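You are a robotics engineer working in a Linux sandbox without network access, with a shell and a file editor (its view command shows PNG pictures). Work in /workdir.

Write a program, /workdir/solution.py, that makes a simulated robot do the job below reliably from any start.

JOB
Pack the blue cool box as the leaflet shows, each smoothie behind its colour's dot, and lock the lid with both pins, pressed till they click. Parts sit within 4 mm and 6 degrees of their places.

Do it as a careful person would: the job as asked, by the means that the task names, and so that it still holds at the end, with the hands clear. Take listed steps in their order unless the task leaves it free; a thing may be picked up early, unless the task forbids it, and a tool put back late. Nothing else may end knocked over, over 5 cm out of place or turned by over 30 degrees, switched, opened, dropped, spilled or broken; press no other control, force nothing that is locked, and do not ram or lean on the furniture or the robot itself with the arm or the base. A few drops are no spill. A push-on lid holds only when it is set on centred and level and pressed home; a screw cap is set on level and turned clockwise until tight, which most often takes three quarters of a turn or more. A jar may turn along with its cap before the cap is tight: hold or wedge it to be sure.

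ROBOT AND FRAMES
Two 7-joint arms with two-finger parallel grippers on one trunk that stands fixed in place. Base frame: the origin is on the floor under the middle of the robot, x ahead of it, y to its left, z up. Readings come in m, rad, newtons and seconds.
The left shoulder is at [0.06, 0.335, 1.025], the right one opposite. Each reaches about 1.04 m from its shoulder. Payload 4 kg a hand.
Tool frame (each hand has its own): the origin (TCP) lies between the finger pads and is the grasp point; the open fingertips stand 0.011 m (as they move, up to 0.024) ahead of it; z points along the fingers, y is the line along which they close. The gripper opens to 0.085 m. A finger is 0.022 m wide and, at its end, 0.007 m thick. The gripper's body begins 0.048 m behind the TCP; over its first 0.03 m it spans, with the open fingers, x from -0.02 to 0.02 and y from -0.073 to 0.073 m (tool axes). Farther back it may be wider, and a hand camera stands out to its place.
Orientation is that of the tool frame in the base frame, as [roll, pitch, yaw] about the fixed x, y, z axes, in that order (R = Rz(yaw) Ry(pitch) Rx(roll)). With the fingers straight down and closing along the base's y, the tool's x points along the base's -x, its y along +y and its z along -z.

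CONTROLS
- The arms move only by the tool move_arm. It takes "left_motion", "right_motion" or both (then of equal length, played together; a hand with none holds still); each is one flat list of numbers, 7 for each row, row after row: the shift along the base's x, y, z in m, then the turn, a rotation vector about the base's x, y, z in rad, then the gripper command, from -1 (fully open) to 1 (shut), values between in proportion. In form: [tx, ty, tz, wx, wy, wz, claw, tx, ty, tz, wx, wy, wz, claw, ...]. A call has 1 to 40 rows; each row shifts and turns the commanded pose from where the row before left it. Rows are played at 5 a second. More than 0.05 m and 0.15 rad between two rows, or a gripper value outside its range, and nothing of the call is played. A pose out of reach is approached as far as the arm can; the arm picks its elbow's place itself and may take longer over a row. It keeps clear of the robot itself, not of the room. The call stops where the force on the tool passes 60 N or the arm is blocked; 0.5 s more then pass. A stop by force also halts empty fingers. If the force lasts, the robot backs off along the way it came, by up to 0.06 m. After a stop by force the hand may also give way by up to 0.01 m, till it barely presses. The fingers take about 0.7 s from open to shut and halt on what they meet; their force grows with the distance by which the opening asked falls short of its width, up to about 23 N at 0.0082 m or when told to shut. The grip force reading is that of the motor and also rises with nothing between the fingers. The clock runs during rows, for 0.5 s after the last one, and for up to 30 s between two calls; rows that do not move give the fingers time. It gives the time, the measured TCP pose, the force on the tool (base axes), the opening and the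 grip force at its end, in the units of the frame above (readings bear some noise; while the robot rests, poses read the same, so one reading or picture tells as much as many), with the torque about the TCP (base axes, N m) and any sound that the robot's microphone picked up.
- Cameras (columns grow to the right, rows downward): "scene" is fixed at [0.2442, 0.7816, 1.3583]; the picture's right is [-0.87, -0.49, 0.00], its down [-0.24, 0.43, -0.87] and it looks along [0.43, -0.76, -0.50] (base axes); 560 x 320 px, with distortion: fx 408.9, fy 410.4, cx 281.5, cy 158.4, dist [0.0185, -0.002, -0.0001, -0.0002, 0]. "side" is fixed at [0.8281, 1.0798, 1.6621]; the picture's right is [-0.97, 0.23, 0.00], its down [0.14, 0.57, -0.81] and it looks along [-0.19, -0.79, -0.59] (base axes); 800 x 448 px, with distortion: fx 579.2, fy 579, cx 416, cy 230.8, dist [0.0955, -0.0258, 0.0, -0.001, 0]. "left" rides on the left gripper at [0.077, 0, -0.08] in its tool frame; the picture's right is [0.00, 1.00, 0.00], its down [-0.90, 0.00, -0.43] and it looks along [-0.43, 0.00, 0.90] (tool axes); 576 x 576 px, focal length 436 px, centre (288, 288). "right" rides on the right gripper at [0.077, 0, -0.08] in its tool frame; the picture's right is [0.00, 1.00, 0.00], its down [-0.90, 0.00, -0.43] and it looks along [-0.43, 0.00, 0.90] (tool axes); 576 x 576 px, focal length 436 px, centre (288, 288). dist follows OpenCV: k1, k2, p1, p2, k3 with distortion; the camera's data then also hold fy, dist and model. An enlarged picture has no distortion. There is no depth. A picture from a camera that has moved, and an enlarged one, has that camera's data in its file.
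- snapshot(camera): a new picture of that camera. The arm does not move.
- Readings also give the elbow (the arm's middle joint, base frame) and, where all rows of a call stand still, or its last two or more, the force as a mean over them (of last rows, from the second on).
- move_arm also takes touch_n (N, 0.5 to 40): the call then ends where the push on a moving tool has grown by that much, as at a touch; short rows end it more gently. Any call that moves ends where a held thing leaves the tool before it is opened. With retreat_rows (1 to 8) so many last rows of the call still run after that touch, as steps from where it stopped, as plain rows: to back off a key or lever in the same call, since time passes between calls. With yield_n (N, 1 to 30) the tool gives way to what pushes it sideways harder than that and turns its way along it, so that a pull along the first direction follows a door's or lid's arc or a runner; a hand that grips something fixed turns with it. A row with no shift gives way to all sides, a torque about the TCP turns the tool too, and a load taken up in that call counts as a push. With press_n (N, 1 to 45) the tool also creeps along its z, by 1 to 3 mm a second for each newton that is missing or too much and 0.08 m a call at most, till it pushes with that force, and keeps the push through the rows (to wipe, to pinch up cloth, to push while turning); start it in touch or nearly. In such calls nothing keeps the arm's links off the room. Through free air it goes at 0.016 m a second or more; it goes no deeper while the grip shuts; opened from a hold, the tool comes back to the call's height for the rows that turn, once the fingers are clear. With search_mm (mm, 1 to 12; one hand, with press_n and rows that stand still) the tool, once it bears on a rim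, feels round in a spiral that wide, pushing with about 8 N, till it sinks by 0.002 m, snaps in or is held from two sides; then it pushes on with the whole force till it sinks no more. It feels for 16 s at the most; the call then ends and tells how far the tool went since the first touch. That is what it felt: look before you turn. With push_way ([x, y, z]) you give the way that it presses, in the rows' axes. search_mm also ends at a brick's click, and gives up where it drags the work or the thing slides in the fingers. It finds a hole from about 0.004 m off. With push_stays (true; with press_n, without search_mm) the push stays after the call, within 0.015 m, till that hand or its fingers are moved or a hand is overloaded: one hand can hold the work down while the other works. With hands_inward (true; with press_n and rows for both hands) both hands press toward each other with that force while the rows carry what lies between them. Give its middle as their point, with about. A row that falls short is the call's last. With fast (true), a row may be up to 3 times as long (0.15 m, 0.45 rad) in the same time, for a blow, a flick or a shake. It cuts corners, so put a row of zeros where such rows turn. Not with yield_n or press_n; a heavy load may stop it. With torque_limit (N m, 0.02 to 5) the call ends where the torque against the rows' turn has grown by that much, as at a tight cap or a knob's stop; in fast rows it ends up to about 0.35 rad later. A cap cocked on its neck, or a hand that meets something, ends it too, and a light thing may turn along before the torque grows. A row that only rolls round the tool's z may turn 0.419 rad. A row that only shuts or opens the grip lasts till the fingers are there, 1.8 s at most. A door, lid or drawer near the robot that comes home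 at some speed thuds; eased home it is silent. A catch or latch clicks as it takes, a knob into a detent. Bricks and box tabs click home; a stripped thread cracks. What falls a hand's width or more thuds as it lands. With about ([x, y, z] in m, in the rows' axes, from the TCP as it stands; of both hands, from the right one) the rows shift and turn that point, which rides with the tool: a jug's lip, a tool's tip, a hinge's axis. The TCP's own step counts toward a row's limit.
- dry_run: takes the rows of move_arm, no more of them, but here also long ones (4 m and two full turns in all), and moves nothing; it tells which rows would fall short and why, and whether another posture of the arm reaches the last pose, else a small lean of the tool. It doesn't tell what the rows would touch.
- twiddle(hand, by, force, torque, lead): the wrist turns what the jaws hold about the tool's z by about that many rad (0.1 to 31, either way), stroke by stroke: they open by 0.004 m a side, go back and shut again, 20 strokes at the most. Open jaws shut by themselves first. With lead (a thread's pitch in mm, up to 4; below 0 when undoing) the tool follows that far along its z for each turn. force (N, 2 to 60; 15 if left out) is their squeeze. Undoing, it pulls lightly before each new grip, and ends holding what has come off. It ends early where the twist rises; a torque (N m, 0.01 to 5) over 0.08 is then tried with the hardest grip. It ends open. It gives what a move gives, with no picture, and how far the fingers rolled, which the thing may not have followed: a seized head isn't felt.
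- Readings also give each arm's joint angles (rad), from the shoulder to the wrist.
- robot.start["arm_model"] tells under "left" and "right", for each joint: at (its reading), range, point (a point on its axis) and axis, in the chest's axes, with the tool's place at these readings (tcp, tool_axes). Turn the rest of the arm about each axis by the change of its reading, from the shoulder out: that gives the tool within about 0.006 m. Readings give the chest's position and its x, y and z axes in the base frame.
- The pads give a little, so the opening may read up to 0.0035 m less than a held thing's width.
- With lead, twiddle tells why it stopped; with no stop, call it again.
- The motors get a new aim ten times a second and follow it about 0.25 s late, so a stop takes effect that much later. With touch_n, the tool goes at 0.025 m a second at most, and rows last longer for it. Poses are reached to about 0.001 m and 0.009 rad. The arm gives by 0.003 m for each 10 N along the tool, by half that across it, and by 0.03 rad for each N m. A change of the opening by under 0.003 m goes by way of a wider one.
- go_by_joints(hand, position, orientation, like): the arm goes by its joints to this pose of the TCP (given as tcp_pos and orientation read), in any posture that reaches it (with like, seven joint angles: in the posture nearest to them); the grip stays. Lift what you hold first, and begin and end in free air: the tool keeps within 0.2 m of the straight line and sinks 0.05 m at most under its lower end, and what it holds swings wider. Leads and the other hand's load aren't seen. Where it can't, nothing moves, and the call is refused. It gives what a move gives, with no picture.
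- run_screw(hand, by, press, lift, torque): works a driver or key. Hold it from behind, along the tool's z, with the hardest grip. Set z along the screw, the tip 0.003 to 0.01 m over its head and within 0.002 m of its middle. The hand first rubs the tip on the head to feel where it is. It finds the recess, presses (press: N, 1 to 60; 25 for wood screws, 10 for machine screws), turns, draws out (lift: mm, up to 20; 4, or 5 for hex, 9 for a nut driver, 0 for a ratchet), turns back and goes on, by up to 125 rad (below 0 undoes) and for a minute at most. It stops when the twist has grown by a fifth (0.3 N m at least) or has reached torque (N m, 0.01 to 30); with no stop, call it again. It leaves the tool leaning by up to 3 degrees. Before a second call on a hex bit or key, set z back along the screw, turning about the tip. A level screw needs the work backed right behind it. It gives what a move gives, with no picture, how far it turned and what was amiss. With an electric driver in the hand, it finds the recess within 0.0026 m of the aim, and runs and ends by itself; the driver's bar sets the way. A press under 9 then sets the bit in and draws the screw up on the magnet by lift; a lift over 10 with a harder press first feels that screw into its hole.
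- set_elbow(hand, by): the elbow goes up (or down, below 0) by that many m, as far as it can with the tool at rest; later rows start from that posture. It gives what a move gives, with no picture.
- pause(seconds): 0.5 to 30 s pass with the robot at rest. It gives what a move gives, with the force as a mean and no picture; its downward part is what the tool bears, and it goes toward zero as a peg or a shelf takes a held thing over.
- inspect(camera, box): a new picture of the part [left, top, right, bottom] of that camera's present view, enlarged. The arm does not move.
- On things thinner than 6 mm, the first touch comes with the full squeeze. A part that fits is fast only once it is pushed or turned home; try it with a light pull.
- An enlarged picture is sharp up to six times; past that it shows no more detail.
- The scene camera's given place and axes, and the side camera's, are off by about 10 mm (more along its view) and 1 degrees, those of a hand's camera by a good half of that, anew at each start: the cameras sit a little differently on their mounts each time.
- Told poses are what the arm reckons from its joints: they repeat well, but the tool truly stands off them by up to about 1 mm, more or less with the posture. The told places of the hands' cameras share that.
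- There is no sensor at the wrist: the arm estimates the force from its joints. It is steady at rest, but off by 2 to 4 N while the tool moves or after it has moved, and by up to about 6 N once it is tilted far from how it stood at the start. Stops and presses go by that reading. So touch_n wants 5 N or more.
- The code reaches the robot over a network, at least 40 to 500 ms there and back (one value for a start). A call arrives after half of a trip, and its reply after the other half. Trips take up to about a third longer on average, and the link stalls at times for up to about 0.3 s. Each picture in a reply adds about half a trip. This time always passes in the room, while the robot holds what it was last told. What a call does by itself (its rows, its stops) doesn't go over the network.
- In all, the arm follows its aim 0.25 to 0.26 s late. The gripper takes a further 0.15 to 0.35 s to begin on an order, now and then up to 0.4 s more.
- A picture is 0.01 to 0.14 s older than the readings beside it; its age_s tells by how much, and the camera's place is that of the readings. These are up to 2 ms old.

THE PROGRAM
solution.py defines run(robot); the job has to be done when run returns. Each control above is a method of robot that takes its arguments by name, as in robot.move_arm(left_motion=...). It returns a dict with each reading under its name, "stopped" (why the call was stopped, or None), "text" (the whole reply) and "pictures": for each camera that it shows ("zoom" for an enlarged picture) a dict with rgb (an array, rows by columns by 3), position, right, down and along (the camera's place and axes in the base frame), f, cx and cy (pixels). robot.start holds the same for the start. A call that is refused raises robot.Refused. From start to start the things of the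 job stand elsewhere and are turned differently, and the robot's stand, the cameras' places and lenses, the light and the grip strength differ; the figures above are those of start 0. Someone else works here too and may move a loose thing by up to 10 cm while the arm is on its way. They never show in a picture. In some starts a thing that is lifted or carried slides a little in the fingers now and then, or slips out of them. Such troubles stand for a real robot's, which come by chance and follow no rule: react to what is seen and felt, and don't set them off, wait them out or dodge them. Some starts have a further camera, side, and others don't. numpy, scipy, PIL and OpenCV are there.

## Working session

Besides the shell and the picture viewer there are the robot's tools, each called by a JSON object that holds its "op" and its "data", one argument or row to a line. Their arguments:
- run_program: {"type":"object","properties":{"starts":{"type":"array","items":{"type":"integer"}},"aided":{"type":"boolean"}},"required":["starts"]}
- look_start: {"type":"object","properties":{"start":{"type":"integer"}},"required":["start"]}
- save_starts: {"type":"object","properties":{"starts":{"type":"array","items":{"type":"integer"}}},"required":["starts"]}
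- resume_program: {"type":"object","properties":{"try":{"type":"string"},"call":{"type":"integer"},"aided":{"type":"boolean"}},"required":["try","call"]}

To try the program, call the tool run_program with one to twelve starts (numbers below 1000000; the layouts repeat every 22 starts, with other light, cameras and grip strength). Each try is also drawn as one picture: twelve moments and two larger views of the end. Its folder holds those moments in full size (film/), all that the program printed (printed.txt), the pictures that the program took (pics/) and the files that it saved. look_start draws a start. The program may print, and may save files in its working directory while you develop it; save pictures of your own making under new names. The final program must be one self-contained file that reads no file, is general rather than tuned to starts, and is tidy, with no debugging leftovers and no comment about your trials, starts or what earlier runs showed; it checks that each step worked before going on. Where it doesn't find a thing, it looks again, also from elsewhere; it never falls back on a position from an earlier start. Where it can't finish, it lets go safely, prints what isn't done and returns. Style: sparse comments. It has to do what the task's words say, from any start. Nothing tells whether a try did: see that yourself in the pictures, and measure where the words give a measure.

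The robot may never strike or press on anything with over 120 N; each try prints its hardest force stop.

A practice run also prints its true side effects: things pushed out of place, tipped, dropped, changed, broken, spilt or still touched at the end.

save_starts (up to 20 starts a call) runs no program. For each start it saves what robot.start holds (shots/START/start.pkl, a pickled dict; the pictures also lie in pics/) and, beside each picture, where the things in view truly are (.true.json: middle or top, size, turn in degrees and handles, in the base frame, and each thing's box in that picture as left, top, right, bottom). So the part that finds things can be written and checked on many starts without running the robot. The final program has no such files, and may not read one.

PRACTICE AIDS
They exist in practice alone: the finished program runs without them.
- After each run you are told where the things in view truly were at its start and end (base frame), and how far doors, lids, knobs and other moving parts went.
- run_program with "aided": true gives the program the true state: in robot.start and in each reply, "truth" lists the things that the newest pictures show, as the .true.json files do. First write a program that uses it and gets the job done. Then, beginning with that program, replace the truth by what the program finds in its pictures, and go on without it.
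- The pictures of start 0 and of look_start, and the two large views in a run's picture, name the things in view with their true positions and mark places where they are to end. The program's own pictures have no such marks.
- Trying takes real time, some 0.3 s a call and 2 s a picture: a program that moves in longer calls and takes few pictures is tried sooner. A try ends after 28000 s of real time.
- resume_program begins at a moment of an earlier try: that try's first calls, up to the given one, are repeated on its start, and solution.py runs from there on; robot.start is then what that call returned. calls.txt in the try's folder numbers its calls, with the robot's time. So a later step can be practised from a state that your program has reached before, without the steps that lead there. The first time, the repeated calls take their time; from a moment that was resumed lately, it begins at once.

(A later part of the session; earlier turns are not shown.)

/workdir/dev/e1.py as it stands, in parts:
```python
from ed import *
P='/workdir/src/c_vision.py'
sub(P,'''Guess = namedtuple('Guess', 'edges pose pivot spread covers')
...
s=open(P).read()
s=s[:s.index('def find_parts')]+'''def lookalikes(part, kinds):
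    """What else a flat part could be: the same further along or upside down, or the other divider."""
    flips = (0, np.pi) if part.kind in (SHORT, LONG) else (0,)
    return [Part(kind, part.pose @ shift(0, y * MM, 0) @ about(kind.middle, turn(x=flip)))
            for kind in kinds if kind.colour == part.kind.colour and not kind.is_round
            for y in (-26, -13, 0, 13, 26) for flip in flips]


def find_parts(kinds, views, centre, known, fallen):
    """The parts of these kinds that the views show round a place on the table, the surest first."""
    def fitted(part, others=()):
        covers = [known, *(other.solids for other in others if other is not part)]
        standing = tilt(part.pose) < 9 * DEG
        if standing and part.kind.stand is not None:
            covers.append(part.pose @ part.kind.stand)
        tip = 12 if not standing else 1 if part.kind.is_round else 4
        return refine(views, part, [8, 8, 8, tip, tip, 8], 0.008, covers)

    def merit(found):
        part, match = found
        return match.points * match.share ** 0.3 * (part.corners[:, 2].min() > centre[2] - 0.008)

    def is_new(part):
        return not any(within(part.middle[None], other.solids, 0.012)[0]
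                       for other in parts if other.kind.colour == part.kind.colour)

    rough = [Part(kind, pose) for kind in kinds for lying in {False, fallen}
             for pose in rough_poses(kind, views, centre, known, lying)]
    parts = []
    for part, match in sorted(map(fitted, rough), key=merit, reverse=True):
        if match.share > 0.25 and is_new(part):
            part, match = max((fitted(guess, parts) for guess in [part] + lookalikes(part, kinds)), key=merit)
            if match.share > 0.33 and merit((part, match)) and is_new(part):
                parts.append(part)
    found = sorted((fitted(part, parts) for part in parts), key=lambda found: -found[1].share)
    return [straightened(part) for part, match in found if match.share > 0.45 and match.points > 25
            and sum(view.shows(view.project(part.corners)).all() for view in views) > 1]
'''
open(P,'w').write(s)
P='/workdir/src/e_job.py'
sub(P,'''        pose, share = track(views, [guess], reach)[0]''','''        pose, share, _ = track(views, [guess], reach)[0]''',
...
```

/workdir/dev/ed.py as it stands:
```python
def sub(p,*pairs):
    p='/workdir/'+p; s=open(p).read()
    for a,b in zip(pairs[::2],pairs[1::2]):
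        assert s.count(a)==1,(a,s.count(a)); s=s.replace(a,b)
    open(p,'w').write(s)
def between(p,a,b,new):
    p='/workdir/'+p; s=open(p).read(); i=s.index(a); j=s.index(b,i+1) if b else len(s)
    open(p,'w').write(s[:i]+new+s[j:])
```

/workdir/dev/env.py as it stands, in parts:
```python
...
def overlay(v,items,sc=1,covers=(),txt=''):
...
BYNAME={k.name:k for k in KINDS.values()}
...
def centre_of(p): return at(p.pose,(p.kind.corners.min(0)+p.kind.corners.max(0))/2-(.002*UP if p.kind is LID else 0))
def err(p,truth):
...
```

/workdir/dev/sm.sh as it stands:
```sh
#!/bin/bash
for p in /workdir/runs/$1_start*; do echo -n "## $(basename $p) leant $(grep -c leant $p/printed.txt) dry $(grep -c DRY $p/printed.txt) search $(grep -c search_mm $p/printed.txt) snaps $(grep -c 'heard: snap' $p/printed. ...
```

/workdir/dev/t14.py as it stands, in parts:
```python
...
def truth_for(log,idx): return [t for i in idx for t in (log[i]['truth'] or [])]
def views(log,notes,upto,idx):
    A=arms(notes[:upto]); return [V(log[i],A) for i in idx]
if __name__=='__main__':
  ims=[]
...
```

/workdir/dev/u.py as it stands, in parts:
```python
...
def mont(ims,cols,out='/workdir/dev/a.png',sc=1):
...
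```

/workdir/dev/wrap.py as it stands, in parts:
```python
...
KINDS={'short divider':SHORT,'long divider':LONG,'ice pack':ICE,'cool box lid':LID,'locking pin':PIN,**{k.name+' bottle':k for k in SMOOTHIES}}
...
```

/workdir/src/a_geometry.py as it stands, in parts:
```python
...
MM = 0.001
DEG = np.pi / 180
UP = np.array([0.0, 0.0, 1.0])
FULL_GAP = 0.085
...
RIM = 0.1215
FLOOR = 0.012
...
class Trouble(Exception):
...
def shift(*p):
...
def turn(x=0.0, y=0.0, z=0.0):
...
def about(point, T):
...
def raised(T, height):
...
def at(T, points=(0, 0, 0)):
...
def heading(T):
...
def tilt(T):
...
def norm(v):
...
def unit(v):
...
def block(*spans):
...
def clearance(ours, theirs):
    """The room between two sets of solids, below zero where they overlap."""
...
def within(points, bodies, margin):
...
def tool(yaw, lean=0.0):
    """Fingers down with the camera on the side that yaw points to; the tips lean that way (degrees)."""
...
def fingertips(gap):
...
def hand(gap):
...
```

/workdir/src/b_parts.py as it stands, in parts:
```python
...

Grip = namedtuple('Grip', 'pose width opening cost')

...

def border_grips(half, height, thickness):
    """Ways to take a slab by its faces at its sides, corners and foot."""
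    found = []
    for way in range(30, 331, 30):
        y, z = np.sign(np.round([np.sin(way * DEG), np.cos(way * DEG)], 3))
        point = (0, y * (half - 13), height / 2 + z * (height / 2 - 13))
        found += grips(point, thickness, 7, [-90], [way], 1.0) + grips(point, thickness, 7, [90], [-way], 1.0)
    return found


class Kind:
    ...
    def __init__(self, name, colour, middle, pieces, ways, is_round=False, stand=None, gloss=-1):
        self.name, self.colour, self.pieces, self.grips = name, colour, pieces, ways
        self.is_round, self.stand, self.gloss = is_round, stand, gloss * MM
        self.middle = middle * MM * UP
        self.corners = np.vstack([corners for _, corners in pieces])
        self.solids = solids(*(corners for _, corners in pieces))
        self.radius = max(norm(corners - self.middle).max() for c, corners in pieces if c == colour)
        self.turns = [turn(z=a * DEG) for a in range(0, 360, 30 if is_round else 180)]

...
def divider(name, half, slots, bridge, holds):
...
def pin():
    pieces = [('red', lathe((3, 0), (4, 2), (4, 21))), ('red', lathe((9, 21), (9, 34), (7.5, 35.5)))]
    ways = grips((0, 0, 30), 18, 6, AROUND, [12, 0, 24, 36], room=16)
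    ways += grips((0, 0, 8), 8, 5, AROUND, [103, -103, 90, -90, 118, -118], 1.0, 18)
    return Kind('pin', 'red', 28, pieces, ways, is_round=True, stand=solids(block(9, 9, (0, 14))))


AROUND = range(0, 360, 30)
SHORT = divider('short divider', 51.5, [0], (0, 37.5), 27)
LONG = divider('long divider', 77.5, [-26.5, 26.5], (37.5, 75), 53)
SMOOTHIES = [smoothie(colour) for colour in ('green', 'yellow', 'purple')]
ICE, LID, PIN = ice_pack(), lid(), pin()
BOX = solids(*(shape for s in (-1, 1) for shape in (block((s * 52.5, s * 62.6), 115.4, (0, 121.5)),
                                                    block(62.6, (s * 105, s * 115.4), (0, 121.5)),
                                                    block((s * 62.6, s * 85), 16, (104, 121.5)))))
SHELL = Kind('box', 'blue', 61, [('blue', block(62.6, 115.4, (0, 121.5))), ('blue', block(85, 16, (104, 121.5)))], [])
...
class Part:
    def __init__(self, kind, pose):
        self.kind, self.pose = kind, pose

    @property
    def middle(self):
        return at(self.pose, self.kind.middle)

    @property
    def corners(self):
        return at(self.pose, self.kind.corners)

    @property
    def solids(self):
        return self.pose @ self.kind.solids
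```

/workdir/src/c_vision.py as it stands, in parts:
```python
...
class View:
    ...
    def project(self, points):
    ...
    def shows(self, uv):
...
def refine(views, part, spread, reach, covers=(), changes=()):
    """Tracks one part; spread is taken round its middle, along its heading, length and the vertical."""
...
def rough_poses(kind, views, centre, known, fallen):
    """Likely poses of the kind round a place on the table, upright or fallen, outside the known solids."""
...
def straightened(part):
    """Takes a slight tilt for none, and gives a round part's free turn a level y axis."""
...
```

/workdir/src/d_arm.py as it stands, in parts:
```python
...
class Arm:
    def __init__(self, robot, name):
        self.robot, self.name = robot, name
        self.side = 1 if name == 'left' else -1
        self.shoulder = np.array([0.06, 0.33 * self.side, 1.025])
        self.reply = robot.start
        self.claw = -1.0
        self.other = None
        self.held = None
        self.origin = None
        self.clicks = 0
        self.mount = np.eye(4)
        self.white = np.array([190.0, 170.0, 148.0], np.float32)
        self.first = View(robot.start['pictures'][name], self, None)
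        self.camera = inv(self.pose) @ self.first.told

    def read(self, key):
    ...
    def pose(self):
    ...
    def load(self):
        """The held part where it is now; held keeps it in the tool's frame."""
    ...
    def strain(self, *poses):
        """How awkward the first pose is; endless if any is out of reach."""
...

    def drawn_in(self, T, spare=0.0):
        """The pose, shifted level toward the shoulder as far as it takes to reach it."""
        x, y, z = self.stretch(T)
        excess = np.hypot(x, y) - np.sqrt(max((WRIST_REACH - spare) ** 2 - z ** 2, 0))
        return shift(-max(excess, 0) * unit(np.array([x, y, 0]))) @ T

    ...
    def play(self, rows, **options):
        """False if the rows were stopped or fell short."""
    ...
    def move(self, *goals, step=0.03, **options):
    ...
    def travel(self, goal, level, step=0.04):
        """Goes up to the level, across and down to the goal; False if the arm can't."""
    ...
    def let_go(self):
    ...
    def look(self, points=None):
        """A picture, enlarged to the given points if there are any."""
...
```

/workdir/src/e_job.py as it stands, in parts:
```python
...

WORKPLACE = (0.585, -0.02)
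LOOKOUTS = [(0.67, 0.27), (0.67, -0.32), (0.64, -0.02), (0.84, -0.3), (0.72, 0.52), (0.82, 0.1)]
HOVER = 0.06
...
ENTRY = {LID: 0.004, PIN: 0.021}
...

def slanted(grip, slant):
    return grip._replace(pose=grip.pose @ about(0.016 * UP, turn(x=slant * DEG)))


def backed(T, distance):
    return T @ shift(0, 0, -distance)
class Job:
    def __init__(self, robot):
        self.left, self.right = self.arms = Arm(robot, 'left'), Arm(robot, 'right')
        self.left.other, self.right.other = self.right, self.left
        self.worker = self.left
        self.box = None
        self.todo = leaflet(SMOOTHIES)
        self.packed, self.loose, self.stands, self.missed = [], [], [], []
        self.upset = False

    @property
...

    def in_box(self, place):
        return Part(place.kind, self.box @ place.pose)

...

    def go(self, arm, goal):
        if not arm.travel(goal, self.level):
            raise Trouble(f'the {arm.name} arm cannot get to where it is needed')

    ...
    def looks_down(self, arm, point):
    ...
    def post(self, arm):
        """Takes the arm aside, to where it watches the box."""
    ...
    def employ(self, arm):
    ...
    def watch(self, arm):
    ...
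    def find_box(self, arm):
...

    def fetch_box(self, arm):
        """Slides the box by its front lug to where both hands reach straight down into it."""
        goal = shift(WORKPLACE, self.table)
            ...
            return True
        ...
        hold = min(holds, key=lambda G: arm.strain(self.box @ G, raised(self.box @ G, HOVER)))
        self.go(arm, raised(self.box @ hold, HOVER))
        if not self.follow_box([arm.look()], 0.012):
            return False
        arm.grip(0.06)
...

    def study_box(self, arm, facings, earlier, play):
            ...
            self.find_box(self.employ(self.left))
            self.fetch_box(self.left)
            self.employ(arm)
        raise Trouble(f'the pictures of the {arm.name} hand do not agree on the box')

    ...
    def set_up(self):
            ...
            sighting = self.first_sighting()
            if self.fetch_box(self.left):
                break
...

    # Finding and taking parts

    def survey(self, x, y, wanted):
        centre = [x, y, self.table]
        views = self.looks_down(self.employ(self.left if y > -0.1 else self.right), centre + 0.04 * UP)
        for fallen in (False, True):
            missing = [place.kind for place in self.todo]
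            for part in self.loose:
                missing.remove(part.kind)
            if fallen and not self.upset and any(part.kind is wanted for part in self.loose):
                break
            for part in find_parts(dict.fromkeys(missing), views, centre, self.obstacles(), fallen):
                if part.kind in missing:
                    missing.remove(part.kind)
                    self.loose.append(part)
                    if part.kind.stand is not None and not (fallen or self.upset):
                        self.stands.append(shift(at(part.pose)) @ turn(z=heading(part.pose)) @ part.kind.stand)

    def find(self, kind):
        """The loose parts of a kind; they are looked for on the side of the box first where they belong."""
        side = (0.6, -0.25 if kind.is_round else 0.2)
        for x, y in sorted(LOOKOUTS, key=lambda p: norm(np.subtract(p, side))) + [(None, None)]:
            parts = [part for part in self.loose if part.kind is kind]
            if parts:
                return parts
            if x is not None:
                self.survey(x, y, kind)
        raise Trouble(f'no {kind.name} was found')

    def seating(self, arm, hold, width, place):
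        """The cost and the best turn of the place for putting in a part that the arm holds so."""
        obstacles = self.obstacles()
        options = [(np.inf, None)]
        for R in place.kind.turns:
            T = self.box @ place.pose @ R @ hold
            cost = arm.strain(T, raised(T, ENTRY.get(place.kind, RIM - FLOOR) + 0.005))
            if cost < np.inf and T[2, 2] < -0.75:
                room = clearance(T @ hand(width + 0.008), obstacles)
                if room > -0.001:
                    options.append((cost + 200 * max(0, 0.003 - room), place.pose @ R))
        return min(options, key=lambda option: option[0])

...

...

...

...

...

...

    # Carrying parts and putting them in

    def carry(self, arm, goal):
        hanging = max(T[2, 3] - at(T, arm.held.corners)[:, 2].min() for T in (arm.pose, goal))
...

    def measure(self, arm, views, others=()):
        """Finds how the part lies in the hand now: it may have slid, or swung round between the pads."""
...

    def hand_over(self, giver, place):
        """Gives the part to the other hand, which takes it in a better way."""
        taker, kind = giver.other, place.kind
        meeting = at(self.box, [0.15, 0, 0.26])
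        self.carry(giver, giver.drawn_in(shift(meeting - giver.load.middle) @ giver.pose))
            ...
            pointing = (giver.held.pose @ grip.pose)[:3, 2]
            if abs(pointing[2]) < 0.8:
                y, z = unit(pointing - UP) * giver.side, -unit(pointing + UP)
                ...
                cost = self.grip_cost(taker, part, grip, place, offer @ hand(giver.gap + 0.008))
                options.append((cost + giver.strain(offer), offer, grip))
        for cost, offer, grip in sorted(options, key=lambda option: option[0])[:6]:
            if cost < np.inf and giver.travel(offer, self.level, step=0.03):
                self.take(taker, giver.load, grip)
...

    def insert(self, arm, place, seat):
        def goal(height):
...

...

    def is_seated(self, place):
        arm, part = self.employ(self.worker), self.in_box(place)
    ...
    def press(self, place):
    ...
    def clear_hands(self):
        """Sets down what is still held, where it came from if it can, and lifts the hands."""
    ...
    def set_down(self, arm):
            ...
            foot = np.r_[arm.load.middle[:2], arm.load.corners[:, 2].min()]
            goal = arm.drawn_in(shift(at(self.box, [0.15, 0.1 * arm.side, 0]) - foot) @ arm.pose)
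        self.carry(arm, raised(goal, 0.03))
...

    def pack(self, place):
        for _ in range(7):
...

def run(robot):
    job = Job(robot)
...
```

```bash
cd /workdir/dev && sed -i "s#p='/workdir/'+p;#p=p if p[0]=='/' else '/workdir/'+p;#" ed.py && python3 e1.py; cat > t17.py <<'EOF'
# replay all surveys of runs; compare with truth
from t14 import *
from multiprocessing import Pool
def job(a):
    run,j=a; log,notes=load(run); _,kinds,idx,centre,known,_,old=notes[j]
    fallen=j+1<len(notes) and notes[j+1][0]=='find' and notes[j+1][2]==idx or notes[j][5]
    vs=views(log,notes,j,idx); t=time.process_time()
    r=find_parts([BYNAME[k] for k in kinds],vs,centre,known,fallen)
    tr=truth_for(log,idx); out=[]; used=[]
    for p in r:
        c=[x for x in tr if KINDS.get(x['name']) is p.kind]
        x=min(c,key=lambda x:norm(x['centre']-centre_of(p)),default=None)
        e=norm(x['centre']-centre_of(p))*1000 if x else 999
        if e<12: used.append(x['centre'])
        if e>4 or abs(tilt(p.pose)/DEG-x['tilt'])>5: out.append(f"BAD {p.kind.name} {np.round(centre_of(p),3)} {err(p,tr)}")
    seen=[]
    for x in tr:
        k=KINDS.get(x['name'])
        if k and k.name in kinds and not any(norm(np.subtract(x['centre'],u))<.005 for u in used+seen) and norm(np.subtract(x['centre'],centre)[:2])<.2 and not(abs(x['centre'][0]-.585)<.06 and abs(x['centre'][1]+.02)<.11 and x['tilt']<5):
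            seen.append(x['centre']); out.append(f"MISS {k.name} {x['centre']} tilt {x['tilt']}")
    return f"{run} {idx[0]} {'F' if fallen else 'U'} {centre[:2]} n={len(r)} {time.process_time()-t:.0f}s "+' | '.join(out),bool(out)
if __name__=='__main__':
    jobs=[]
    for pat in sys.argv[1:]:
        pat,_,lim=pat.partition(':')
        for d in sorted(glob.glob('/workdir/runs/'+pat)):
            run=d.split('/')[-1]; _,notes=load(run)
            jobs+=[(run,j) for j,n in enumerate(notes) if n[0]=='find' and not(notes[j-1][0]=='find' and notes[j-1][2]==n[2]) and (not lim or str(n[2][0]) in lim.split(','))]
    with Pool(os.cpu_count()) as p: R=p.map(job,jobs,1)
    for s,bad in R:
        if bad: print(s)
    print(len(R),'surveys',sum(b for _,b in R),'with remarks')
EOF
export OMP_NUM_THREADS=1 OPENBLAS_NUM_THREADS=1; time python3 t17.py '012_start0:14,22,40' '012_start7:14,22,36' '012_start4:14,22,36,44,60' '012_start11' '011*'
```

```text
Still running in the background as job /tmp/bash_jobs.1000/2c3edb7c05f5 (pid 4185).
```

```bash
cd /workdir/dev && cat > e2.py <<'EOF'
from ed import *
P='src/b_parts.py'
between(P,"Grip = namedtuple","def border_grips",'''Grip = namedtuple('Grip', 'pose width opening cost slant')


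def slanted(T, slant):
    return T @ about(0.016 * UP, turn(x=slant * DEG))


def grips(point, width, depth, yaws, leans, cost=0.0, room=14, axes=np.eye(4)):
    """Ways to take a part round a point of it, which the fingertips pass by depth.

    A hand that comes at a slant pulls the part square as it shuts.
    """
    back = shift(0, 0, depth * MM - fingertips(width * MM))
    slants = (0, -9, 9, -18, 18, -27, 27, -36, 36) if width < 40 else (0,)
    return [Grip(slanted(shift(np.array(point) * MM) @ axes @ tool(yaw, lean) @ back, slant), width * MM,
                 min((width + room + 0.3 * abs(slant)) * MM, FULL_GAP),
                 cost + 0.002 * abs(abs(lean) - abs(leans[0])) + 0.3 * bool(slant) + 0.001 * slant ** 2, slant)
            for yaw, lean, slant in product(yaws, leans, slants)]


''')
sub(P,'''    ways += grips((0, 0, 8), 8, 5, AROUND''','''    ways += grips((0, 0, 30), 18, 1.5, AROUND, [48, -48], 0.5, 16)
    ways += grips((0, 0, 8), 8, 5, AROUND''')
sub('src/d_arm.py','''        self.clicks = 0
''','''        self.clicks = 0
        self.misses = []
''','''    def drawn_in(self''','''    def doubt(self, T):
        """How much a pose is like those where the hand has failed."""
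        return sum(np.exp(-np.sum(((T - miss) / [0.6, 0.6, 0.6, 0.03]) ** 2)) for miss in self.misses)

    def drawn_in(self''')
P='src/e_job.py'
sub(P,'''WORKPLACE = (0.585, -0.02)
''','''WORKPLACE, SIDING = (0.585, -0.02), (0.745, -0.02)
''','''def slanted(grip, slant):
    return grip._replace(pose=grip.pose @ about(0.016 * UP, turn(x=slant * DEG)))


''','','''        self.packed, self.loose, self.stands, self.missed = [], [], [], []
        self.upset = False
''','''        self.packed, self.loose, self.stands = [], [], []
        self.upsets = 0
''','''    def in_box(self, place):''','''    @property
    def open_space(self):
        return np.r_[max(WORKPLACE, SIDING, key=lambda site: norm(site - at(self.box)[:2])), self.table]

    def box_is_at(self, site):
        return norm(site - at(self.box)[:2]) < 0.012 and abs(heading(self.box)) < 5 * DEG

    def is_over_box(self, part):
        return np.all(abs(at(inv(self.box), part.middle)[:2]) < (0.063, 0.116))

    def in_box(self, place):''','''    def go(self, arm, goal):''','''    def forget_parts(self):
        self.loose = []
        self.upsets += 1

    def go(self, arm, goal):''')
between(P,"    def fetch_box","        self.go(arm, raised(self.box @ hold, HOVER))",'''    def slide_box(self, arm, site):
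        """Slides the box by its front lug; at the workplace both hands reach straight down into it."""
        if self.box_is_at(site):
            return True
        goal = shift(site, self.table)
        holds = [shift(-0.078, 0, 0.113) @ backed(tool(0, lean), 0.012) for lean in (25, 35, 45)]
        hold = min(holds, key=lambda G: arm.strain(self.box @ G, raised(self.box @ G, HOVER), goal @ G))
''')
sub(P,"            self.fetch_box(self.left)\n","            self.slide_box(self.left, WORKPLACE)\n","if self.fetch_box(self.left):","if self.slide_box(self.left, WORKPLACE):")
between(P,"    # Finding and taking parts","    # Carrying parts",'''    # Finding and taking parts

    def survey(self, x, y):
        centre = np.array([x, y, self.table])
        if self.upsets:
            centre += at(turn(z=2.4 * self.upsets), [0.025, 0, 0])
        views = self.looks_down(self.employ(self.left if y > -0.1 else self.right), centre + 0.04 * UP)
        missing = [place.kind for place in self.todo]
        for part in self.loose:
            missing.remove(part.kind)
        for part in find_parts(dict.fromkeys(missing), views, centre, self.obstacles(), self.upsets > 0):
            if part.kind in missing:
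                missing.remove(part.kind)
                self.loose.append(part)
                stands = np.vstack([BOX[:0], *self.stands])
                if part.kind.stand is not None and part.stands and not within(at(part.pose)[None], stands, 0.02)[0]:
                    self.stands.append(shift(at(part.pose)) @ turn(z=heading(part.pose)) @ part.kind.stand)

    def find(self, kind):
        """The loose parts of a kind; they are looked for on the side of the box first where they belong."""
        side = (0.6, -0.25 if kind.is_round else 0.2)
        wanted = 1 if self.loose else sum(place.kind is kind for place in self.todo)
        for x, y in sorted(LOOKOUTS, key=lambda p: norm(np.subtract(p, side))):
            if sum(part.kind is kind for part in self.loose) < wanted:
                self.survey(x, y)
        parts = [part for part in self.loose if part.kind is kind]
        if not parts:
            raise Trouble(f'no {kind.name} was found')
        return [part for part in parts if self.is_over_box(part)] or parts

    def next_place(self):
        """Among the smoothies, one that is astray in the box comes first and fallen ones come last."""
        def rank(place):
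            ranks = [0 if self.is_over_box(part) else 1 if part.stands else 2
                     for part in self.loose if part.kind is place.kind]
            return min(ranks, default=1)

        self.find(self.todo[0].kind)
        if self.todo[0].kind in SMOOTHIES:
            self.todo[:-3] = sorted(self.todo[:-3], key=rank)
        return self.todo[0]

    def seating(self, arm, hold, width, place):
        """The cost and the best turn of the place for putting in a part that the arm holds so."""
        options = [(np.inf, None)]
        contents = np.vstack([BOX, *(part.solids for part in self.packed)])
        for R in place.kind.turns if hold[2, 2] < -0.6 else ():
            T = shift(WORKPLACE, self.table) @ place.pose @ R @ hold
            cost = arm.strain(T, raised(T, ENTRY.get(place.kind, RIM - FLOOR) + 0.005))
            room = clearance(place.pose @ R @ hold @ hand(width + 0.008), contents) if cost < np.inf else -1
            if room > -0.002:
                options.append((cost + 200 * max(0, 0.003 - room), place.pose @ R))
        return min(options, key=lambda option: option[0])

    def grip_cost(self, arm, part, grip, place, obstacles):
        T = part.pose @ grip.pose
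        cost = arm.strain(T, backed(T, HOVER), raised(T, 0.02)) if T[2, 2] < -0.35 else np.inf
        room = clearance(T @ hand(grip.opening), obstacles) if cost < np.inf else -1
        if room < -0.002:
            return np.inf
        putting_in, _ = self.seating(arm, slanted(grip.pose, -grip.slant), grip.width, place)
        return cost + arm.doubt(T) + 150 * max(0, 0.003 - room) + min(putting_in, 2.0)

    def choose(self, place, parts):
        """The best arm, part and grip, or None where no hand gets at any of the parts."""
        best, least = None, np.inf
        for part, arm in product(parts, self.arms):
            ground = raised(solids(block(2000, 2000, (-100, -1))), part.corners[:, 2].min())
            obstacles = np.vstack([self.obstacles(part), ground])
            far = norm(part.middle - arm.shoulder) + norm(part.middle - at(self.box))
            for grip in part.kind.grips:
                if far + grip.cost < least and arm.doubt(part.pose @ grip.pose) < 1.5:
                    cost = far + grip.cost + self.grip_cost(arm, part, grip, place, obstacles)
                    if cost < least:
                        best, least = (arm, part, grip), cost
        return best

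    def hover(self, arm, part, grip):
        around = np.vstack([self.obstacles(part), arm.other.solids])
        hovers = [backed(part.pose @ grip.pose, HOVER + extra) for extra in (0, 0.03, 0.06, 0.09)]
        goal = next((T for T in hovers if clearance(T @ hand(FULL_GAP), around) > 0.008), hovers[-1])
        return arm.travel(arm.drawn_in(goal), self.level)

    def reach_for(self, arm, part, grip):
        """Looks at the part once more from close by, and brings the open fingers round it."""
        if arm.other.held:
            part, match = refine([arm.look(), arm.other.look()], part, [3, 3, 3, 1, 1, 1], 0.006)
        else:
            part, match = refine([arm.look()], part, [5, 5, 0, 0, 0, 3], 0.008, [self.obstacles(part)])
        T = part.pose @ grip.pose
        if match.share < 0.3:
            arm.misses.append(T)
            raise Trouble(f'the {part.kind.name} is not where it was')
        arm.grip(grip.opening)
        arm.move(backed(T, 0.04), backed(T, 0.028), step=0.015)
        arm.move(T, step=0.005, touch_n=8)
        if norm(at(arm.pose) - at(T)) > 0.005:
            arm.misses.append(T)
            arm.move(backed(arm.pose, 0.04))
            raise Trouble(f'the fingers met something at the {part.kind.name}')

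    def take(self, arm, part, grip):
        self.reach_for(arm, part, grip)
        arm.grip(0)
        if not max(grip.width - 0.006, 0.0012) < arm.gap < grip.width + 0.004:
            arm.misses.append(arm.pose)
            arm.grip(grip.opening)
            arm.move(backed(arm.pose, 0.04))
            raise Trouble(f'the fingers did not get the {part.kind.name}')
        arm.held = Part(part.kind, inv(slanted(grip.pose, -grip.slant)))
        arm.origin = None if arm.other.held else arm.pose

    def draw_nearer(self, arm, part, grip, pull):
        self.reach_for(arm, part, grip)
        arm.grip(grip.width + 0.007)
        arm.move(shift(pull) @ arm.pose, step=0.005, touch_n=20)
        arm.grip(grip.opening)
        arm.move(backed(arm.pose, HOVER))
        arm.grip(FULL_GAP)

    def drag(self, part):
        """Draws a lying part toward the open under the shut fingertips."""
        arm = self.employ(self.left if part.middle[1] > WORKPLACE[1] else self.right)
        centre = (part.corners.min(0) + part.corners.max(0)) / 2
        way = ((at(self.box) if self.is_over_box(part) else self.open_space) - centre) * [1, 1, 0]
        pull = shift(unit(way) * np.clip(norm(way), 0.015, 0.14))
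        obstacles = self.obstacles(part)
        poses = [shift(centre) @ backed(tool(yaw, lean), fingertips(0)) for yaw in AROUND for lean in (0, 12, -12, 25)]
        T = min(poses, key=lambda T: arm.strain(T, raised(T, HOVER), pull @ T)
                - 50 * min(clearance(np.vstack([T @ hand(0), pull @ T @ hand(0)]), obstacles), 0.01))
        arm.grip(0)
        self.go(arm, raised(T, HOVER))
        arm.move(raised(T, -0.01), step=0.005, touch_n=6)
        arm.move(pull @ arm.pose, step=0.005, press_n=7, push_way=[0, 0, -1])
        arm.move(raised(arm.pose, self.level - arm.pose[2, 3]))
        arm.grip(FULL_GAP)

    def make_room(self, part):
        """Takes the box away from a part that no hand gets at, or else the part into the open."""
        siding = shift(SIDING, self.table) @ SHELL.solids
        if (self.box_is_at(WORKPLACE) and not self.is_over_box(part)
                and all(clearance(siding, other.solids) > 0 for other in self.loose)):
            self.slide_box(self.employ(self.left), SIDING)
        else:
            self.drag(part)
        self.forget_parts()

    def pick(self, place):
        for _ in range(5):
            parts = self.find(place.kind)
            choice = self.choose(place, parts)
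            if choice is None:
                self.make_room(parts[0])
                continue
            arm, part, grip = choice
            square = backed(part.pose @ slanted(grip.pose, -grip.slant), HOVER)
            pull = at(arm.drawn_in(square, 0.02)) - at(square)
            if not self.hover(self.employ(arm), part, grip):
                arm.misses.append(part.pose @ grip.pose)
            elif grip.slant and part.stands and norm(pull) > 0.015:
                self.draw_nearer(arm, part, grip, pull)
                self.loose.remove(part)
            else:
                self.take(arm, part, grip)
                self.loose.remove(part)
                return self.lift(arm)
        raise Trouble(f'no hand can get at the {place.kind.name}')

''')
sub(P,'''    def carry(self, arm, goal):''','''    def lift(self, arm):
        """Takes a part that stands at the table's near edge inward as it rises."""
        inward = shift(0.045, 0, 0.035)
        if arm.load.middle[0] < 0.57 and clearance(inward @ arm.load.solids, self.obstacles()) > 0.008:
            arm.move(raised(arm.pose, 0.022), inward @ arm.pose, step=0.015)

    def carry(self, arm, goal):''','''        meeting = at(self.box, [0.15, 0, 0.26])''','''        meeting = self.open_space + 0.24 * UP''',
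'''            if abs(pointing[2]) < 0.8:''','''            if abs(pointing[2]) < 0.8 and not grip.slant:''',
'''options.append((cost + giver.strain(offer), offer, grip))''','''options.append((grip.cost + cost + giver.strain(offer), offer, grip))''',
'''giver.travel(offer, self.level, step=0.03):''','''giver.travel(offer, self.level, step=0.03) and self.hover(taker, giver.load, grip):''')
between(P,"    def insert(self","    def is_seated",'''    def over(self, arm, seat, height):
        """The tool pose that has the held part so high over its seat."""
        return raised(self.box @ seat, height) @ inv(arm.held.pose)

    def line_up(self, arm, seat, entry):
        """Holds the part over its seat and measures both; False where it lies otherwise in the hand than thought."""
        if not self.box_is_at(WORKPLACE):
            aside = shift(0.6, 0.33 * arm.side, self.table + entry + 0.03)
            self.carry(arm, aside @ seat @ inv(arm.held.pose))
            if not self.slide_box(arm.other, WORKPLACE):
                raise Trouble('the box could not be drawn near')
            self.employ(arm)
        before = arm.held
        self.carry(arm, self.over(arm, seat, entry + 0.014))
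        reference = self.reference(1 if before.kind is LID else 3)._replace(covers=[arm.load.solids])
        box, = self.measure(arm, [arm.look(), self.watch(arm.other)], [reference])
        if box.share < 0.4:
            raise Trouble('the box is not where it was')
        self.box = box.pose @ inv(reference.pose) @ self.box
        return norm(arm.held.middle - before.middle) < 0.01 and tilt(inv(before.pose) @ arm.held.pose) < 8 * DEG

    def insert(self, arm, seat, entry, attempt):
        def left_to_go():
            return arm.pose[2, 3] - self.over(arm, seat, 0)[2, 3]

        arm.move(self.over(arm, seat, entry + 0.008))
        arm.move(self.over(arm, seat, entry + 0.003))
        arm.move(self.over(arm, seat, -0.003), step=0.005, touch_n=min(6 + attempt, 9))
        enough = 0.011 if arm.held.kind is PIN else 0.005
        if left_to_go() > enough and attempt:
            arm.play([np.zeros(6)] * 3, press_n=9, search_mm=3, push_way=[0, 0, -1])
            arm.move(raised(arm.pose, -left_to_go() - 0.003), step=0.005, touch_n=9)
        if left_to_go() > enough:
            arm.move(raised(arm.pose, entry + 0.01 - left_to_go()), step=0.015)
            return False
        arm.let_go()
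        arm.move(raised(arm.pose, self.level - arm.pose[2, 3]), step=0.02)
        arm.grip(FULL_GAP)
        return True

    def bring(self, place):
        self.pick(place)
        entry = ENTRY.get(place.kind, RIM - FLOOR)
        for attempt in range(6):
            arm = self.worker
            _, seat = self.seating(arm, inv(arm.held.pose), arm.gap, place)
            if seat is None:
                self.hand_over(arm, place)
            elif self.line_up(arm, seat, entry) and self.insert(arm, seat, entry, attempt):
                return
        raise Trouble(f'the {place.kind.name} does not go in')

''')
sub(P,'''shift(at(self.box, [0.15, 0.1 * arm.side, 0]) - foot)''','''shift(self.open_space - foot)''')
between(P,"    def pack(self","def run(",'''    def pack_next(self):
        """One attempt at the next part; True if it is in its place after that."""
        clicks = sum(arm.clicks for arm in self.arms)
        try:
            self.bring(self.next_place())
        except Trouble as trouble:
            print(f'{trouble}; looking again.')
            self.clear_hands()
            self.forget_parts()
            self.find_box(self.employ(self.worker))
        place = self.todo[0]
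        if not self.is_seated(place):
            self.forget_parts()
            return False
        if place.kind is PIN and clicks == sum(arm.clicks for arm in self.arms) and not self.press(place):
            raise Trouble('a pin is in its hole but did not click')
        self.packed.append(self.todo.pop(0))
        return True

    def do(self):
        self.set_up()
        while self.todo:
            if not any(self.pack_next() for _ in range(8)):
                raise Trouble(f'the {self.todo[0].kind.name} could not be put in its place')
        self.post(self.worker)


''')
sub('src/b_parts.py','''        return self.pose @ self.kind.solids
''','''        return self.pose @ self.kind.solids

    @property
    def stands(self):
        return tilt(self.pose) < 9 * DEG
''','self.name, self.colour, self.pieces, self.grips = name, colour, pieces, ways','self.name, self.colour, self.pieces = name, colour, pieces\n        self.grips = sorted(ways, key=lambda grip: grip.cost)')
sub('src/c_vision.py','''        standing = tilt(part.pose) < 9 * DEG
        if standing and''','''        if part.stands and''','12 if not standing else','12 if not part.stands else')
EOF
python3 e2.py; cat /tmp/bash_jobs.1000/2c3edb7c05f5/std*
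```

```text
(no output)
```

```bash
cat /tmp/bash_jobs.1000/2c3edb7c05f5/std* | cut -c1-330
```

```text
real	14m23.518s
user	28m25.837s
sys	0m5.330s
012_start0 14 U [0.67, 0.27] n=6 10s BAD long divider [0.546 0.287 0.785] err [-0.  -0.1 -0.4] tilt 176.3/3 dyaw 0.2 | BAD short divider [0.593 0.22  0.785] err [ 1.2  0.1 -0.3] tilt 177.8/3 dyaw -0.0 | BAD long divider [0.591 0.329 0.785] err [45.  42.4  0. ] tilt 177.9/3 dyaw 0.2 | MISS short divider [0.589, 0.356, 0.785] tilt
012_start0 22 F [0.67, 0.27] n=5 38s BAD long divider [0.536 0.265 0.785] err [ -3.5 -22.4   0.1] tilt 178.9/8 dyaw 0.1 | MISS short divider [0.566, 0.217, 0.787] tilt 44 | MISS long divider [0.54, 0.287, 0.785] tilt 8
012_start0 40 F [0.67, 0.27] n=4 36s MISS long divider [0.745, 0.085, 0.746] tilt 92
012_start7 14 U [0.67, 0.27] n=6 13s BAD long divider [0.549 0.292 0.783] err [-0.4 -0.1 -1.8] tilt 176.3/3 dyaw 0.0 | BAD short divider [0.596 0.225 0.784] err [ 0.8 -0.2 -1.5] tilt 177.7/3 dyaw -0.2 | BAD long divider [0.594 0.334 0.784] err [44.8 42.2 -1.3] tilt 177.9/3 dyaw 0.0 | MISS short divider [0.593, 0.361, 0.785] tilt
012_start4 14 U [0.67, 0.27] n=6 10s BAD short divider [0.587 0.325 0.785] err [ 1.7 -0.6  0.3] tilt 177.6/3 dyaw 0.2 | BAD short divider [0.582 0.19  0.785] err [ 1.  -0.1 -0. ] tilt 177.6/3 dyaw -0.1 | BAD long divider [0.538 0.26  0.785] err [ 0.5 -0.4  0.2] tilt 176.1/3 dyaw 0.1
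012_start11 18 U [0.67, 0.27] n=6 9s BAD short divider [0.591 0.242 0.785] err [ 1.   1.2 -0.2] tilt 177.1/3 dyaw 0.2
011_start1 14 U [0.67, 0.27] n=6 15s BAD long divider [0.547 0.279 0.784] err [-1.3  1.5 -1.4] tilt 176.1/3 dyaw 0.1 | BAD short divider [0.587 0.209 0.783] err [-2.1  2.3 -1.6] tilt 175.4/3 dyaw 0.4 | BAD long divider [0.594 0.318 0.783] err [46.2 40.1 -1.6] tilt 175.4/3 dyaw 0.0 | MISS short divider [0.598, 0.343, 0.785] tilt 
011_start11 14 U [0.67, 0.27] n=6 14s BAD long divider [0.557 0.317 0.785] err [-0.4  1.4  0.1] tilt 176.4/3 dyaw 0.3 | BAD long divider [0.608 0.351 0.784] err [51.2 35.1 -0.6] tilt 176.6/3 dyaw 0.2 | MISS short divider [0.613, 0.375, 0.785] tilt 3
011_start3 14 U [0.67, 0.27] n=6 12s BAD long divider [0.56  0.294 0.784] err [-1.2 -0.1 -1.1] tilt 176.4/3 dyaw -0.4 | BAD short divider [0.606 0.36  0.784] err [-1.7 -0.9 -1. ] tilt 175.8/3 dyaw -0.5 | BAD long divider [0.604 0.251 0.784] err [ 42.6 -42.8  -1.3] tilt 175.8/3 dyaw -0.2 | MISS short divider [0.604, 0.225, 0.785]
011_start3 88 F [0.67, -0.32] n=6 25s BAD pin [ 0.774 -0.259  0.766] err [ 2.1  0.9 -0.3] tilt 8.2/0
011_start5 18 U [0.67, 0.27] n=6 13s BAD short divider [0.595 0.211 0.785] err [-1.1 -0.5 -0.3] tilt 175.6/3 dyaw -0.1 | BAD long divider [0.609 0.32  0.785] err [48.  35.  -0.3] tilt 175.6/3 dyaw -0.6 | BAD long divider [0.559 0.285 0.785] err [-1.7 -0.5 -0. ] tilt 176.1/3 dyaw -0.6 | MISS short divider [0.614, 0.347, 0.785] ti
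011_start7 14 U [0.67, 0.27] n=5 13s BAD long divider [0.549 0.292 0.784] err [-0.5 -0.1 -1.4] tilt 176.2/3 dyaw 0.1 | BAD long divider [0.594 0.252 0.784] err [ 45.  -40.4  -1.2] tilt 175.6/3 dyaw 0.1 | MISS short divider [0.593, 0.361, 0.785] tilt 3 | MISS short divider [0.595, 0.225, 0.785] tilt 3
011_start7 90 F [0.67, -0.32] n=5 23s BAD pin [ 0.788 -0.26   0.785] err [ 0.9  0.6 19.3] tilt 174.8/0 | MISS pin [0.787, -0.261, 0.766] tilt 0
011_start8 14 U [0.67, 0.27] n=5 12s BAD long divider [0.548 0.307 0.785] err [0.8 0.9 0.3] tilt 176.4/3 dyaw -0.0 | BAD long divider [0.593 0.266 0.785] err [ 46.2 -40.2  -0.2] tilt 175.8/3 dyaw -0.0 | MISS short divider [0.591, 0.375, 0.785] tilt 3 | MISS short divider [0.593, 0.239, 0.785] tilt 3
011_start8 86 F [0.67, -0.32] n=8 26s BAD pin [ 0.763 -0.327  0.766] err [ 3.3 -0.7  0.4] tilt 12.2/0
011_start8 112 F [0.67, -0.32] n=5 26s BAD pin [ 0.765 -0.327  0.766] err [ 5.1 -0.8 -0.5] tilt 10.9/0
011_start8 184 F [0.67, -0.32] n=1 2s BAD pin [ 0.765 -0.326  0.766] err [ 4.7 -0.3 -0.3] tilt 8.6/0
011_start8 209 F [0.67, -0.32] n=1 1s BAD pin [ 0.766 -0.327  0.763] err [ 5.8 -1.8 -2.5] tilt 12.0/0
99 surveys 18 with remarks
```

```bash
cd /workdir/dev && cat > e3.py <<'EOF'
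from ed import *
between('src/c_vision.py','def find_parts',None,'''def find_parts(kinds, views, centre, known, fallen):
    """The parts of these kinds that the views show round a place on the table, the surest first."""
    def fitted(part, others=()):
        covers = [known, *(other.solids for other in others)]
        if part.stands and part.kind.stand is not None:
            covers.append(part.pose @ part.kind.stand)
        tip = 12 if not part.stands else 1 if part.kind.is_round else 4
        return refine(views, part, [8, 8, 8, tip, tip, 8], 0.008, covers)

    def merit(found):
        part, match = found
        return match.points * (match.share + 0.15 * (tilt(part.pose) < 5 * DEG))

    def is_possible(part, others):
        alike = np.vstack([BOX[:0], *(other.solids for other in others if other.kind.colour == part.kind.colour)])
        return part.corners[:, 2].min() > centre[2] - 0.008 and not within(part.middle[None], alike, 0.012)[0]

    rough = [Part(kind, pose) for kind in kinds for lying in {False, fallen}
             for pose in rough_poses(kind, views, centre, known, lying)]
    likely, parts = [], []
    for part, match in sorted(map(fitted, rough), key=merit, reverse=True):
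        if match.share > 0.3 and is_possible(part, likely):
            likely.append(part)
    for k, part in enumerate(likely):
        others = parts + [other for other in likely[k + 1:] if clearance(part.solids, other.solids) > -0.004]
        guesses = [part] + [guess for guess in lookalikes(part, kinds) if fallen or guess.stands]
        part, match = max((fitted(guess, others) for guess in guesses), key=merit)
        whole = sum(view.shows(view.project(part.corners)).mean() > 0.9 for view in views)
        if match.share > 0.45 and match.points > 25 and whole and is_possible(part, parts):
            parts.append(straightened(part))
    return parts
''')
EOF
python3 e3.py; export OMP_NUM_THREADS=1 OPENBLAS_NUM_THREADS=1; time python3 t17.py '012_start0:14,22,40' '012_start7:14,22,36' '012_start4:14,22,36,44,60' '011_start7:14,90' '011_start8:14,86,209' '011_start1:14' | cut -c1-400
```

```text
012_start0 22 F [0.67, 0.27] n=6 34s BAD long divider [0.536 0.264 0.785] err [ -3.6 -23.    0.2] tilt 0.0/8 dyaw 0.1 | MISS long divider [0.54, 0.287, 0.785] tilt 8
011_start7 14 U [0.67, 0.27] n=6 10s BAD short divider [0.593 0.362 0.777] err [ 0.3  1.1 -7.8] tilt 0.0/3 dyaw -2.2
011_start8 209 F [0.67, -0.32] n=1 2s BAD pin [ 0.763 -0.326  0.764] err [ 3.3 -0.8 -2.3] tilt 0.0/0
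17 surveys 3 with remarks
real	3m12.311s
user	6m13.037s
sys	0m1.647s
```

```bash
cd /workdir/dev && cat > t18.py <<'EOF'
from t14 import *
import inspect
src=open('/workdir/src/c_vision.py').read(); src=src[src.index('def find_parts'):]
src=src.replace("            likely.append(part)\n","            likely.append(part); print('L',part.kind.name,np.round(part.middle,3),round(tilt(part.pose)/DEG),np.round(match[1:],2))\n").replace("        whole =","        print('  B',part.kind.name,np.round(part.middle,3),round(tilt(part.pose)/DEG),np.round(match[1:],2))\n        whole =")
exec(src)
ims=[]
for run in sys.argv[1:]:
    run,_,only=run.partition(':'); log,notes=load(run)
    js=[j for j,n in enumerate(notes) if n[0]=='find' and n[2][0]==int(only)]
    _,kinds,idx,centre,known,fallen,old=notes[js[0]]; fallen=notes[js[-1]][5]
    vs=views(log,notes,js[0],idx); r=find_parts([BYNAME[k] for k in kinds],vs,centre,known,fallen)
    for p in r: print('  ',p.kind.name,np.round(p.middle,3),err(p,truth_for(log,idx)))
    ims+=[overlay(v,[(p.pose,p.kind.edges) for p in r],covers=[known]) for v in vs]
mont(ims,3)
EOF
python3 t18.py 011_start7:14 012_start0:22 | grep divider
```

```text
L long divider [0.549 0.292 0.784] 3 [  0.95 312.  ]
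L short divider [0.595 0.225 0.784] 4 [  0.91 248.  ]
L short divider [0.594 0.362 0.778] 2 [  0.67 127.  ]
  B long divider [0.549 0.292 0.784] 3 [  0.95 313.  ]
  B short divider [0.595 0.225 0.784] 4 [  0.91 251.  ]
  B short divider [0.593 0.362 0.777] 2 [  0.64 128.  ]
   long divider [0.549 0.292 0.784] err [-0.2  0.  -1.5] tilt 3.2/3 dyaw 0.0
   short divider [0.595 0.225 0.784] err [ 0.  -0.3 -1.5] tilt 3.6/3 dyaw 0.1
   short divider [0.593 0.362 0.777] err [ 0.3  1.1 -7.8] tilt 0.0/3 dyaw -2.2
L short divider [0.59  0.356 0.785] 3 [  0.96 185.  ]
L short divider [0.564 0.217 0.787] 48 [  0.61 192.  ]
L long divider [0.537 0.238 0.785] 1 [  0.41 182.  ]
L short divider [0.587 0.22  0.786] 11 [ 0.31 97.  ]
L long divider [0.537 0.352 0.796] 4 [ 0.3 66. ]
  B short divider [0.59  0.356 0.785] 3 [  0.97 185.  ]
  B short divider [0.565 0.217 0.786] 44 [ 0.6 75. ]
  B long divider [0.536 0.264 0.785] 1 [  0.56 188.  ]
  B long divider [0.587 0.248 0.783] 14 [  0.42 177.  ]
  B long divider [0.539 0.34  0.796] 3 [ 0.49 82.  ]
   short divider [0.59  0.356 0.785] err [ 0.7 -0.3 -0.2] tilt 3.3/3 dyaw 0.2
   short divider [0.565 0.217 0.786] err [-0.6 -0.1 -0.6] tilt 44.4/44 dyaw 0.5
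   long divider [0.536 0.264 0.785] err [ -3.6 -23.    0.2] tilt 0.0/8 dyaw 0.1
```

```bash
cd /workdir/dev && cat > e4.py <<'EOF'
from ed import *
between('src/c_vision.py','def lookalikes',None,'''def lookalikes(part, kinds):
    """What else a flat part could be: the same a little off or upside down, or the other divider."""
    flips = (0, np.pi) if part.kind in (SHORT, LONG) else (0,)
    changes = [shift(0, y * MM, 0) @ turn(x=flip) for y in (-26, 0, 26) for flip in flips]
    for s in (-1, 1):
        changes += [shift(0, s * 0.013, 0), shift(0, 0, s * 0.008), turn(y=s * 6 * DEG)]
    return [Part(kind, part.pose @ about(kind.middle, change)) for kind in kinds for change in changes
            if kind.colour == part.kind.colour and not kind.is_round]


def find_parts(kinds, views, centre, known, fallen):
    """The parts of these kinds that the views show round a place on the table, the surest first."""
    def fitted(part, others=()):
        covers = [known, *(other.solids for other in others)]
        if part.stands and part.kind.stand is not None:
            covers.append(part.pose @ part.kind.stand)
        tip = 12 if not part.stands else 1 if part.kind.is_round else 4
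        return refine(views, part, [8, 8, 8, tip, tip, 8], 0.008, covers)

    def merit(found):
        part, match = found
        return match.points * (match.share + 0.15 * (tilt(part.pose) < (5 if part.kind.is_round else 9) * DEG))

    def improved(part, others):
        best, last = fitted(part, others), 0
        while best[1].share < 0.88 and merit(best) > 1.05 * last:
            last = merit(best)
            guesses = [guess for guess in lookalikes(best[0], kinds) if fallen or guess.stands]
            best = max([best] + [fitted(guess, others) for guess in guesses], key=merit)
        return best

    def is_possible(part, others):
        alike = np.vstack([BOX[:0], *(other.solids for other in others if other.kind.colour == part.kind.colour)])
        return part.corners[:, 2].min() > centre[2] - 0.008 and not within(part.middle[None], alike, 0.012)[0]

    rough = [Part(kind, pose) for kind in kinds for lying in {False, fallen}
             for pose in rough_poses(kind, views, centre, known, lying)]
    likely, parts = {}, []
    for part, match in sorted(map(fitted, rough), key=merit, reverse=True):
        if match.share > 0.3 and is_possible(part, likely):
            likely[part] = match.share
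    for part in list(likely):
        del likely[part]
        part, match = improved(part, parts + [other for other, share in likely.items() if share > 0.5])
        whole = any(view.shows(view.project(part.corners)).mean() > 0.9 for view in views)
        if match.share > 0.45 and match.points > 25 and whole and is_possible(part, parts):
            parts.append(straightened(part))
    return parts
''')
sub('dev/t18.py','''"            likely.append(part)\\n","            likely.append(part);''','''"            likely[part] = match.share\\n","            likely[part] = match.share;''')
EOF
python3 e4.py; export OMP_NUM_THREADS=1 OPENBLAS_NUM_THREADS=1; time python3 t17.py '012_start0:14,22,40' '012_start7:14,22,36' '012_start4:14,22,36,44,60' '011_start7:14,90' '011_start8:14,86' '011_start1:14' '011_start5:18' '011_start3:14' | cut -c1-400
```

```text
012_start0 22 F [0.67, 0.27] n=6 42s BAD long divider [0.536 0.287 0.785] err [-4.   0.2  0.4] tilt 178.9/8 dyaw 0.1
18 surveys 1 with remarks
real	3m9.461s
user	6m9.658s
sys	0m1.556s
```

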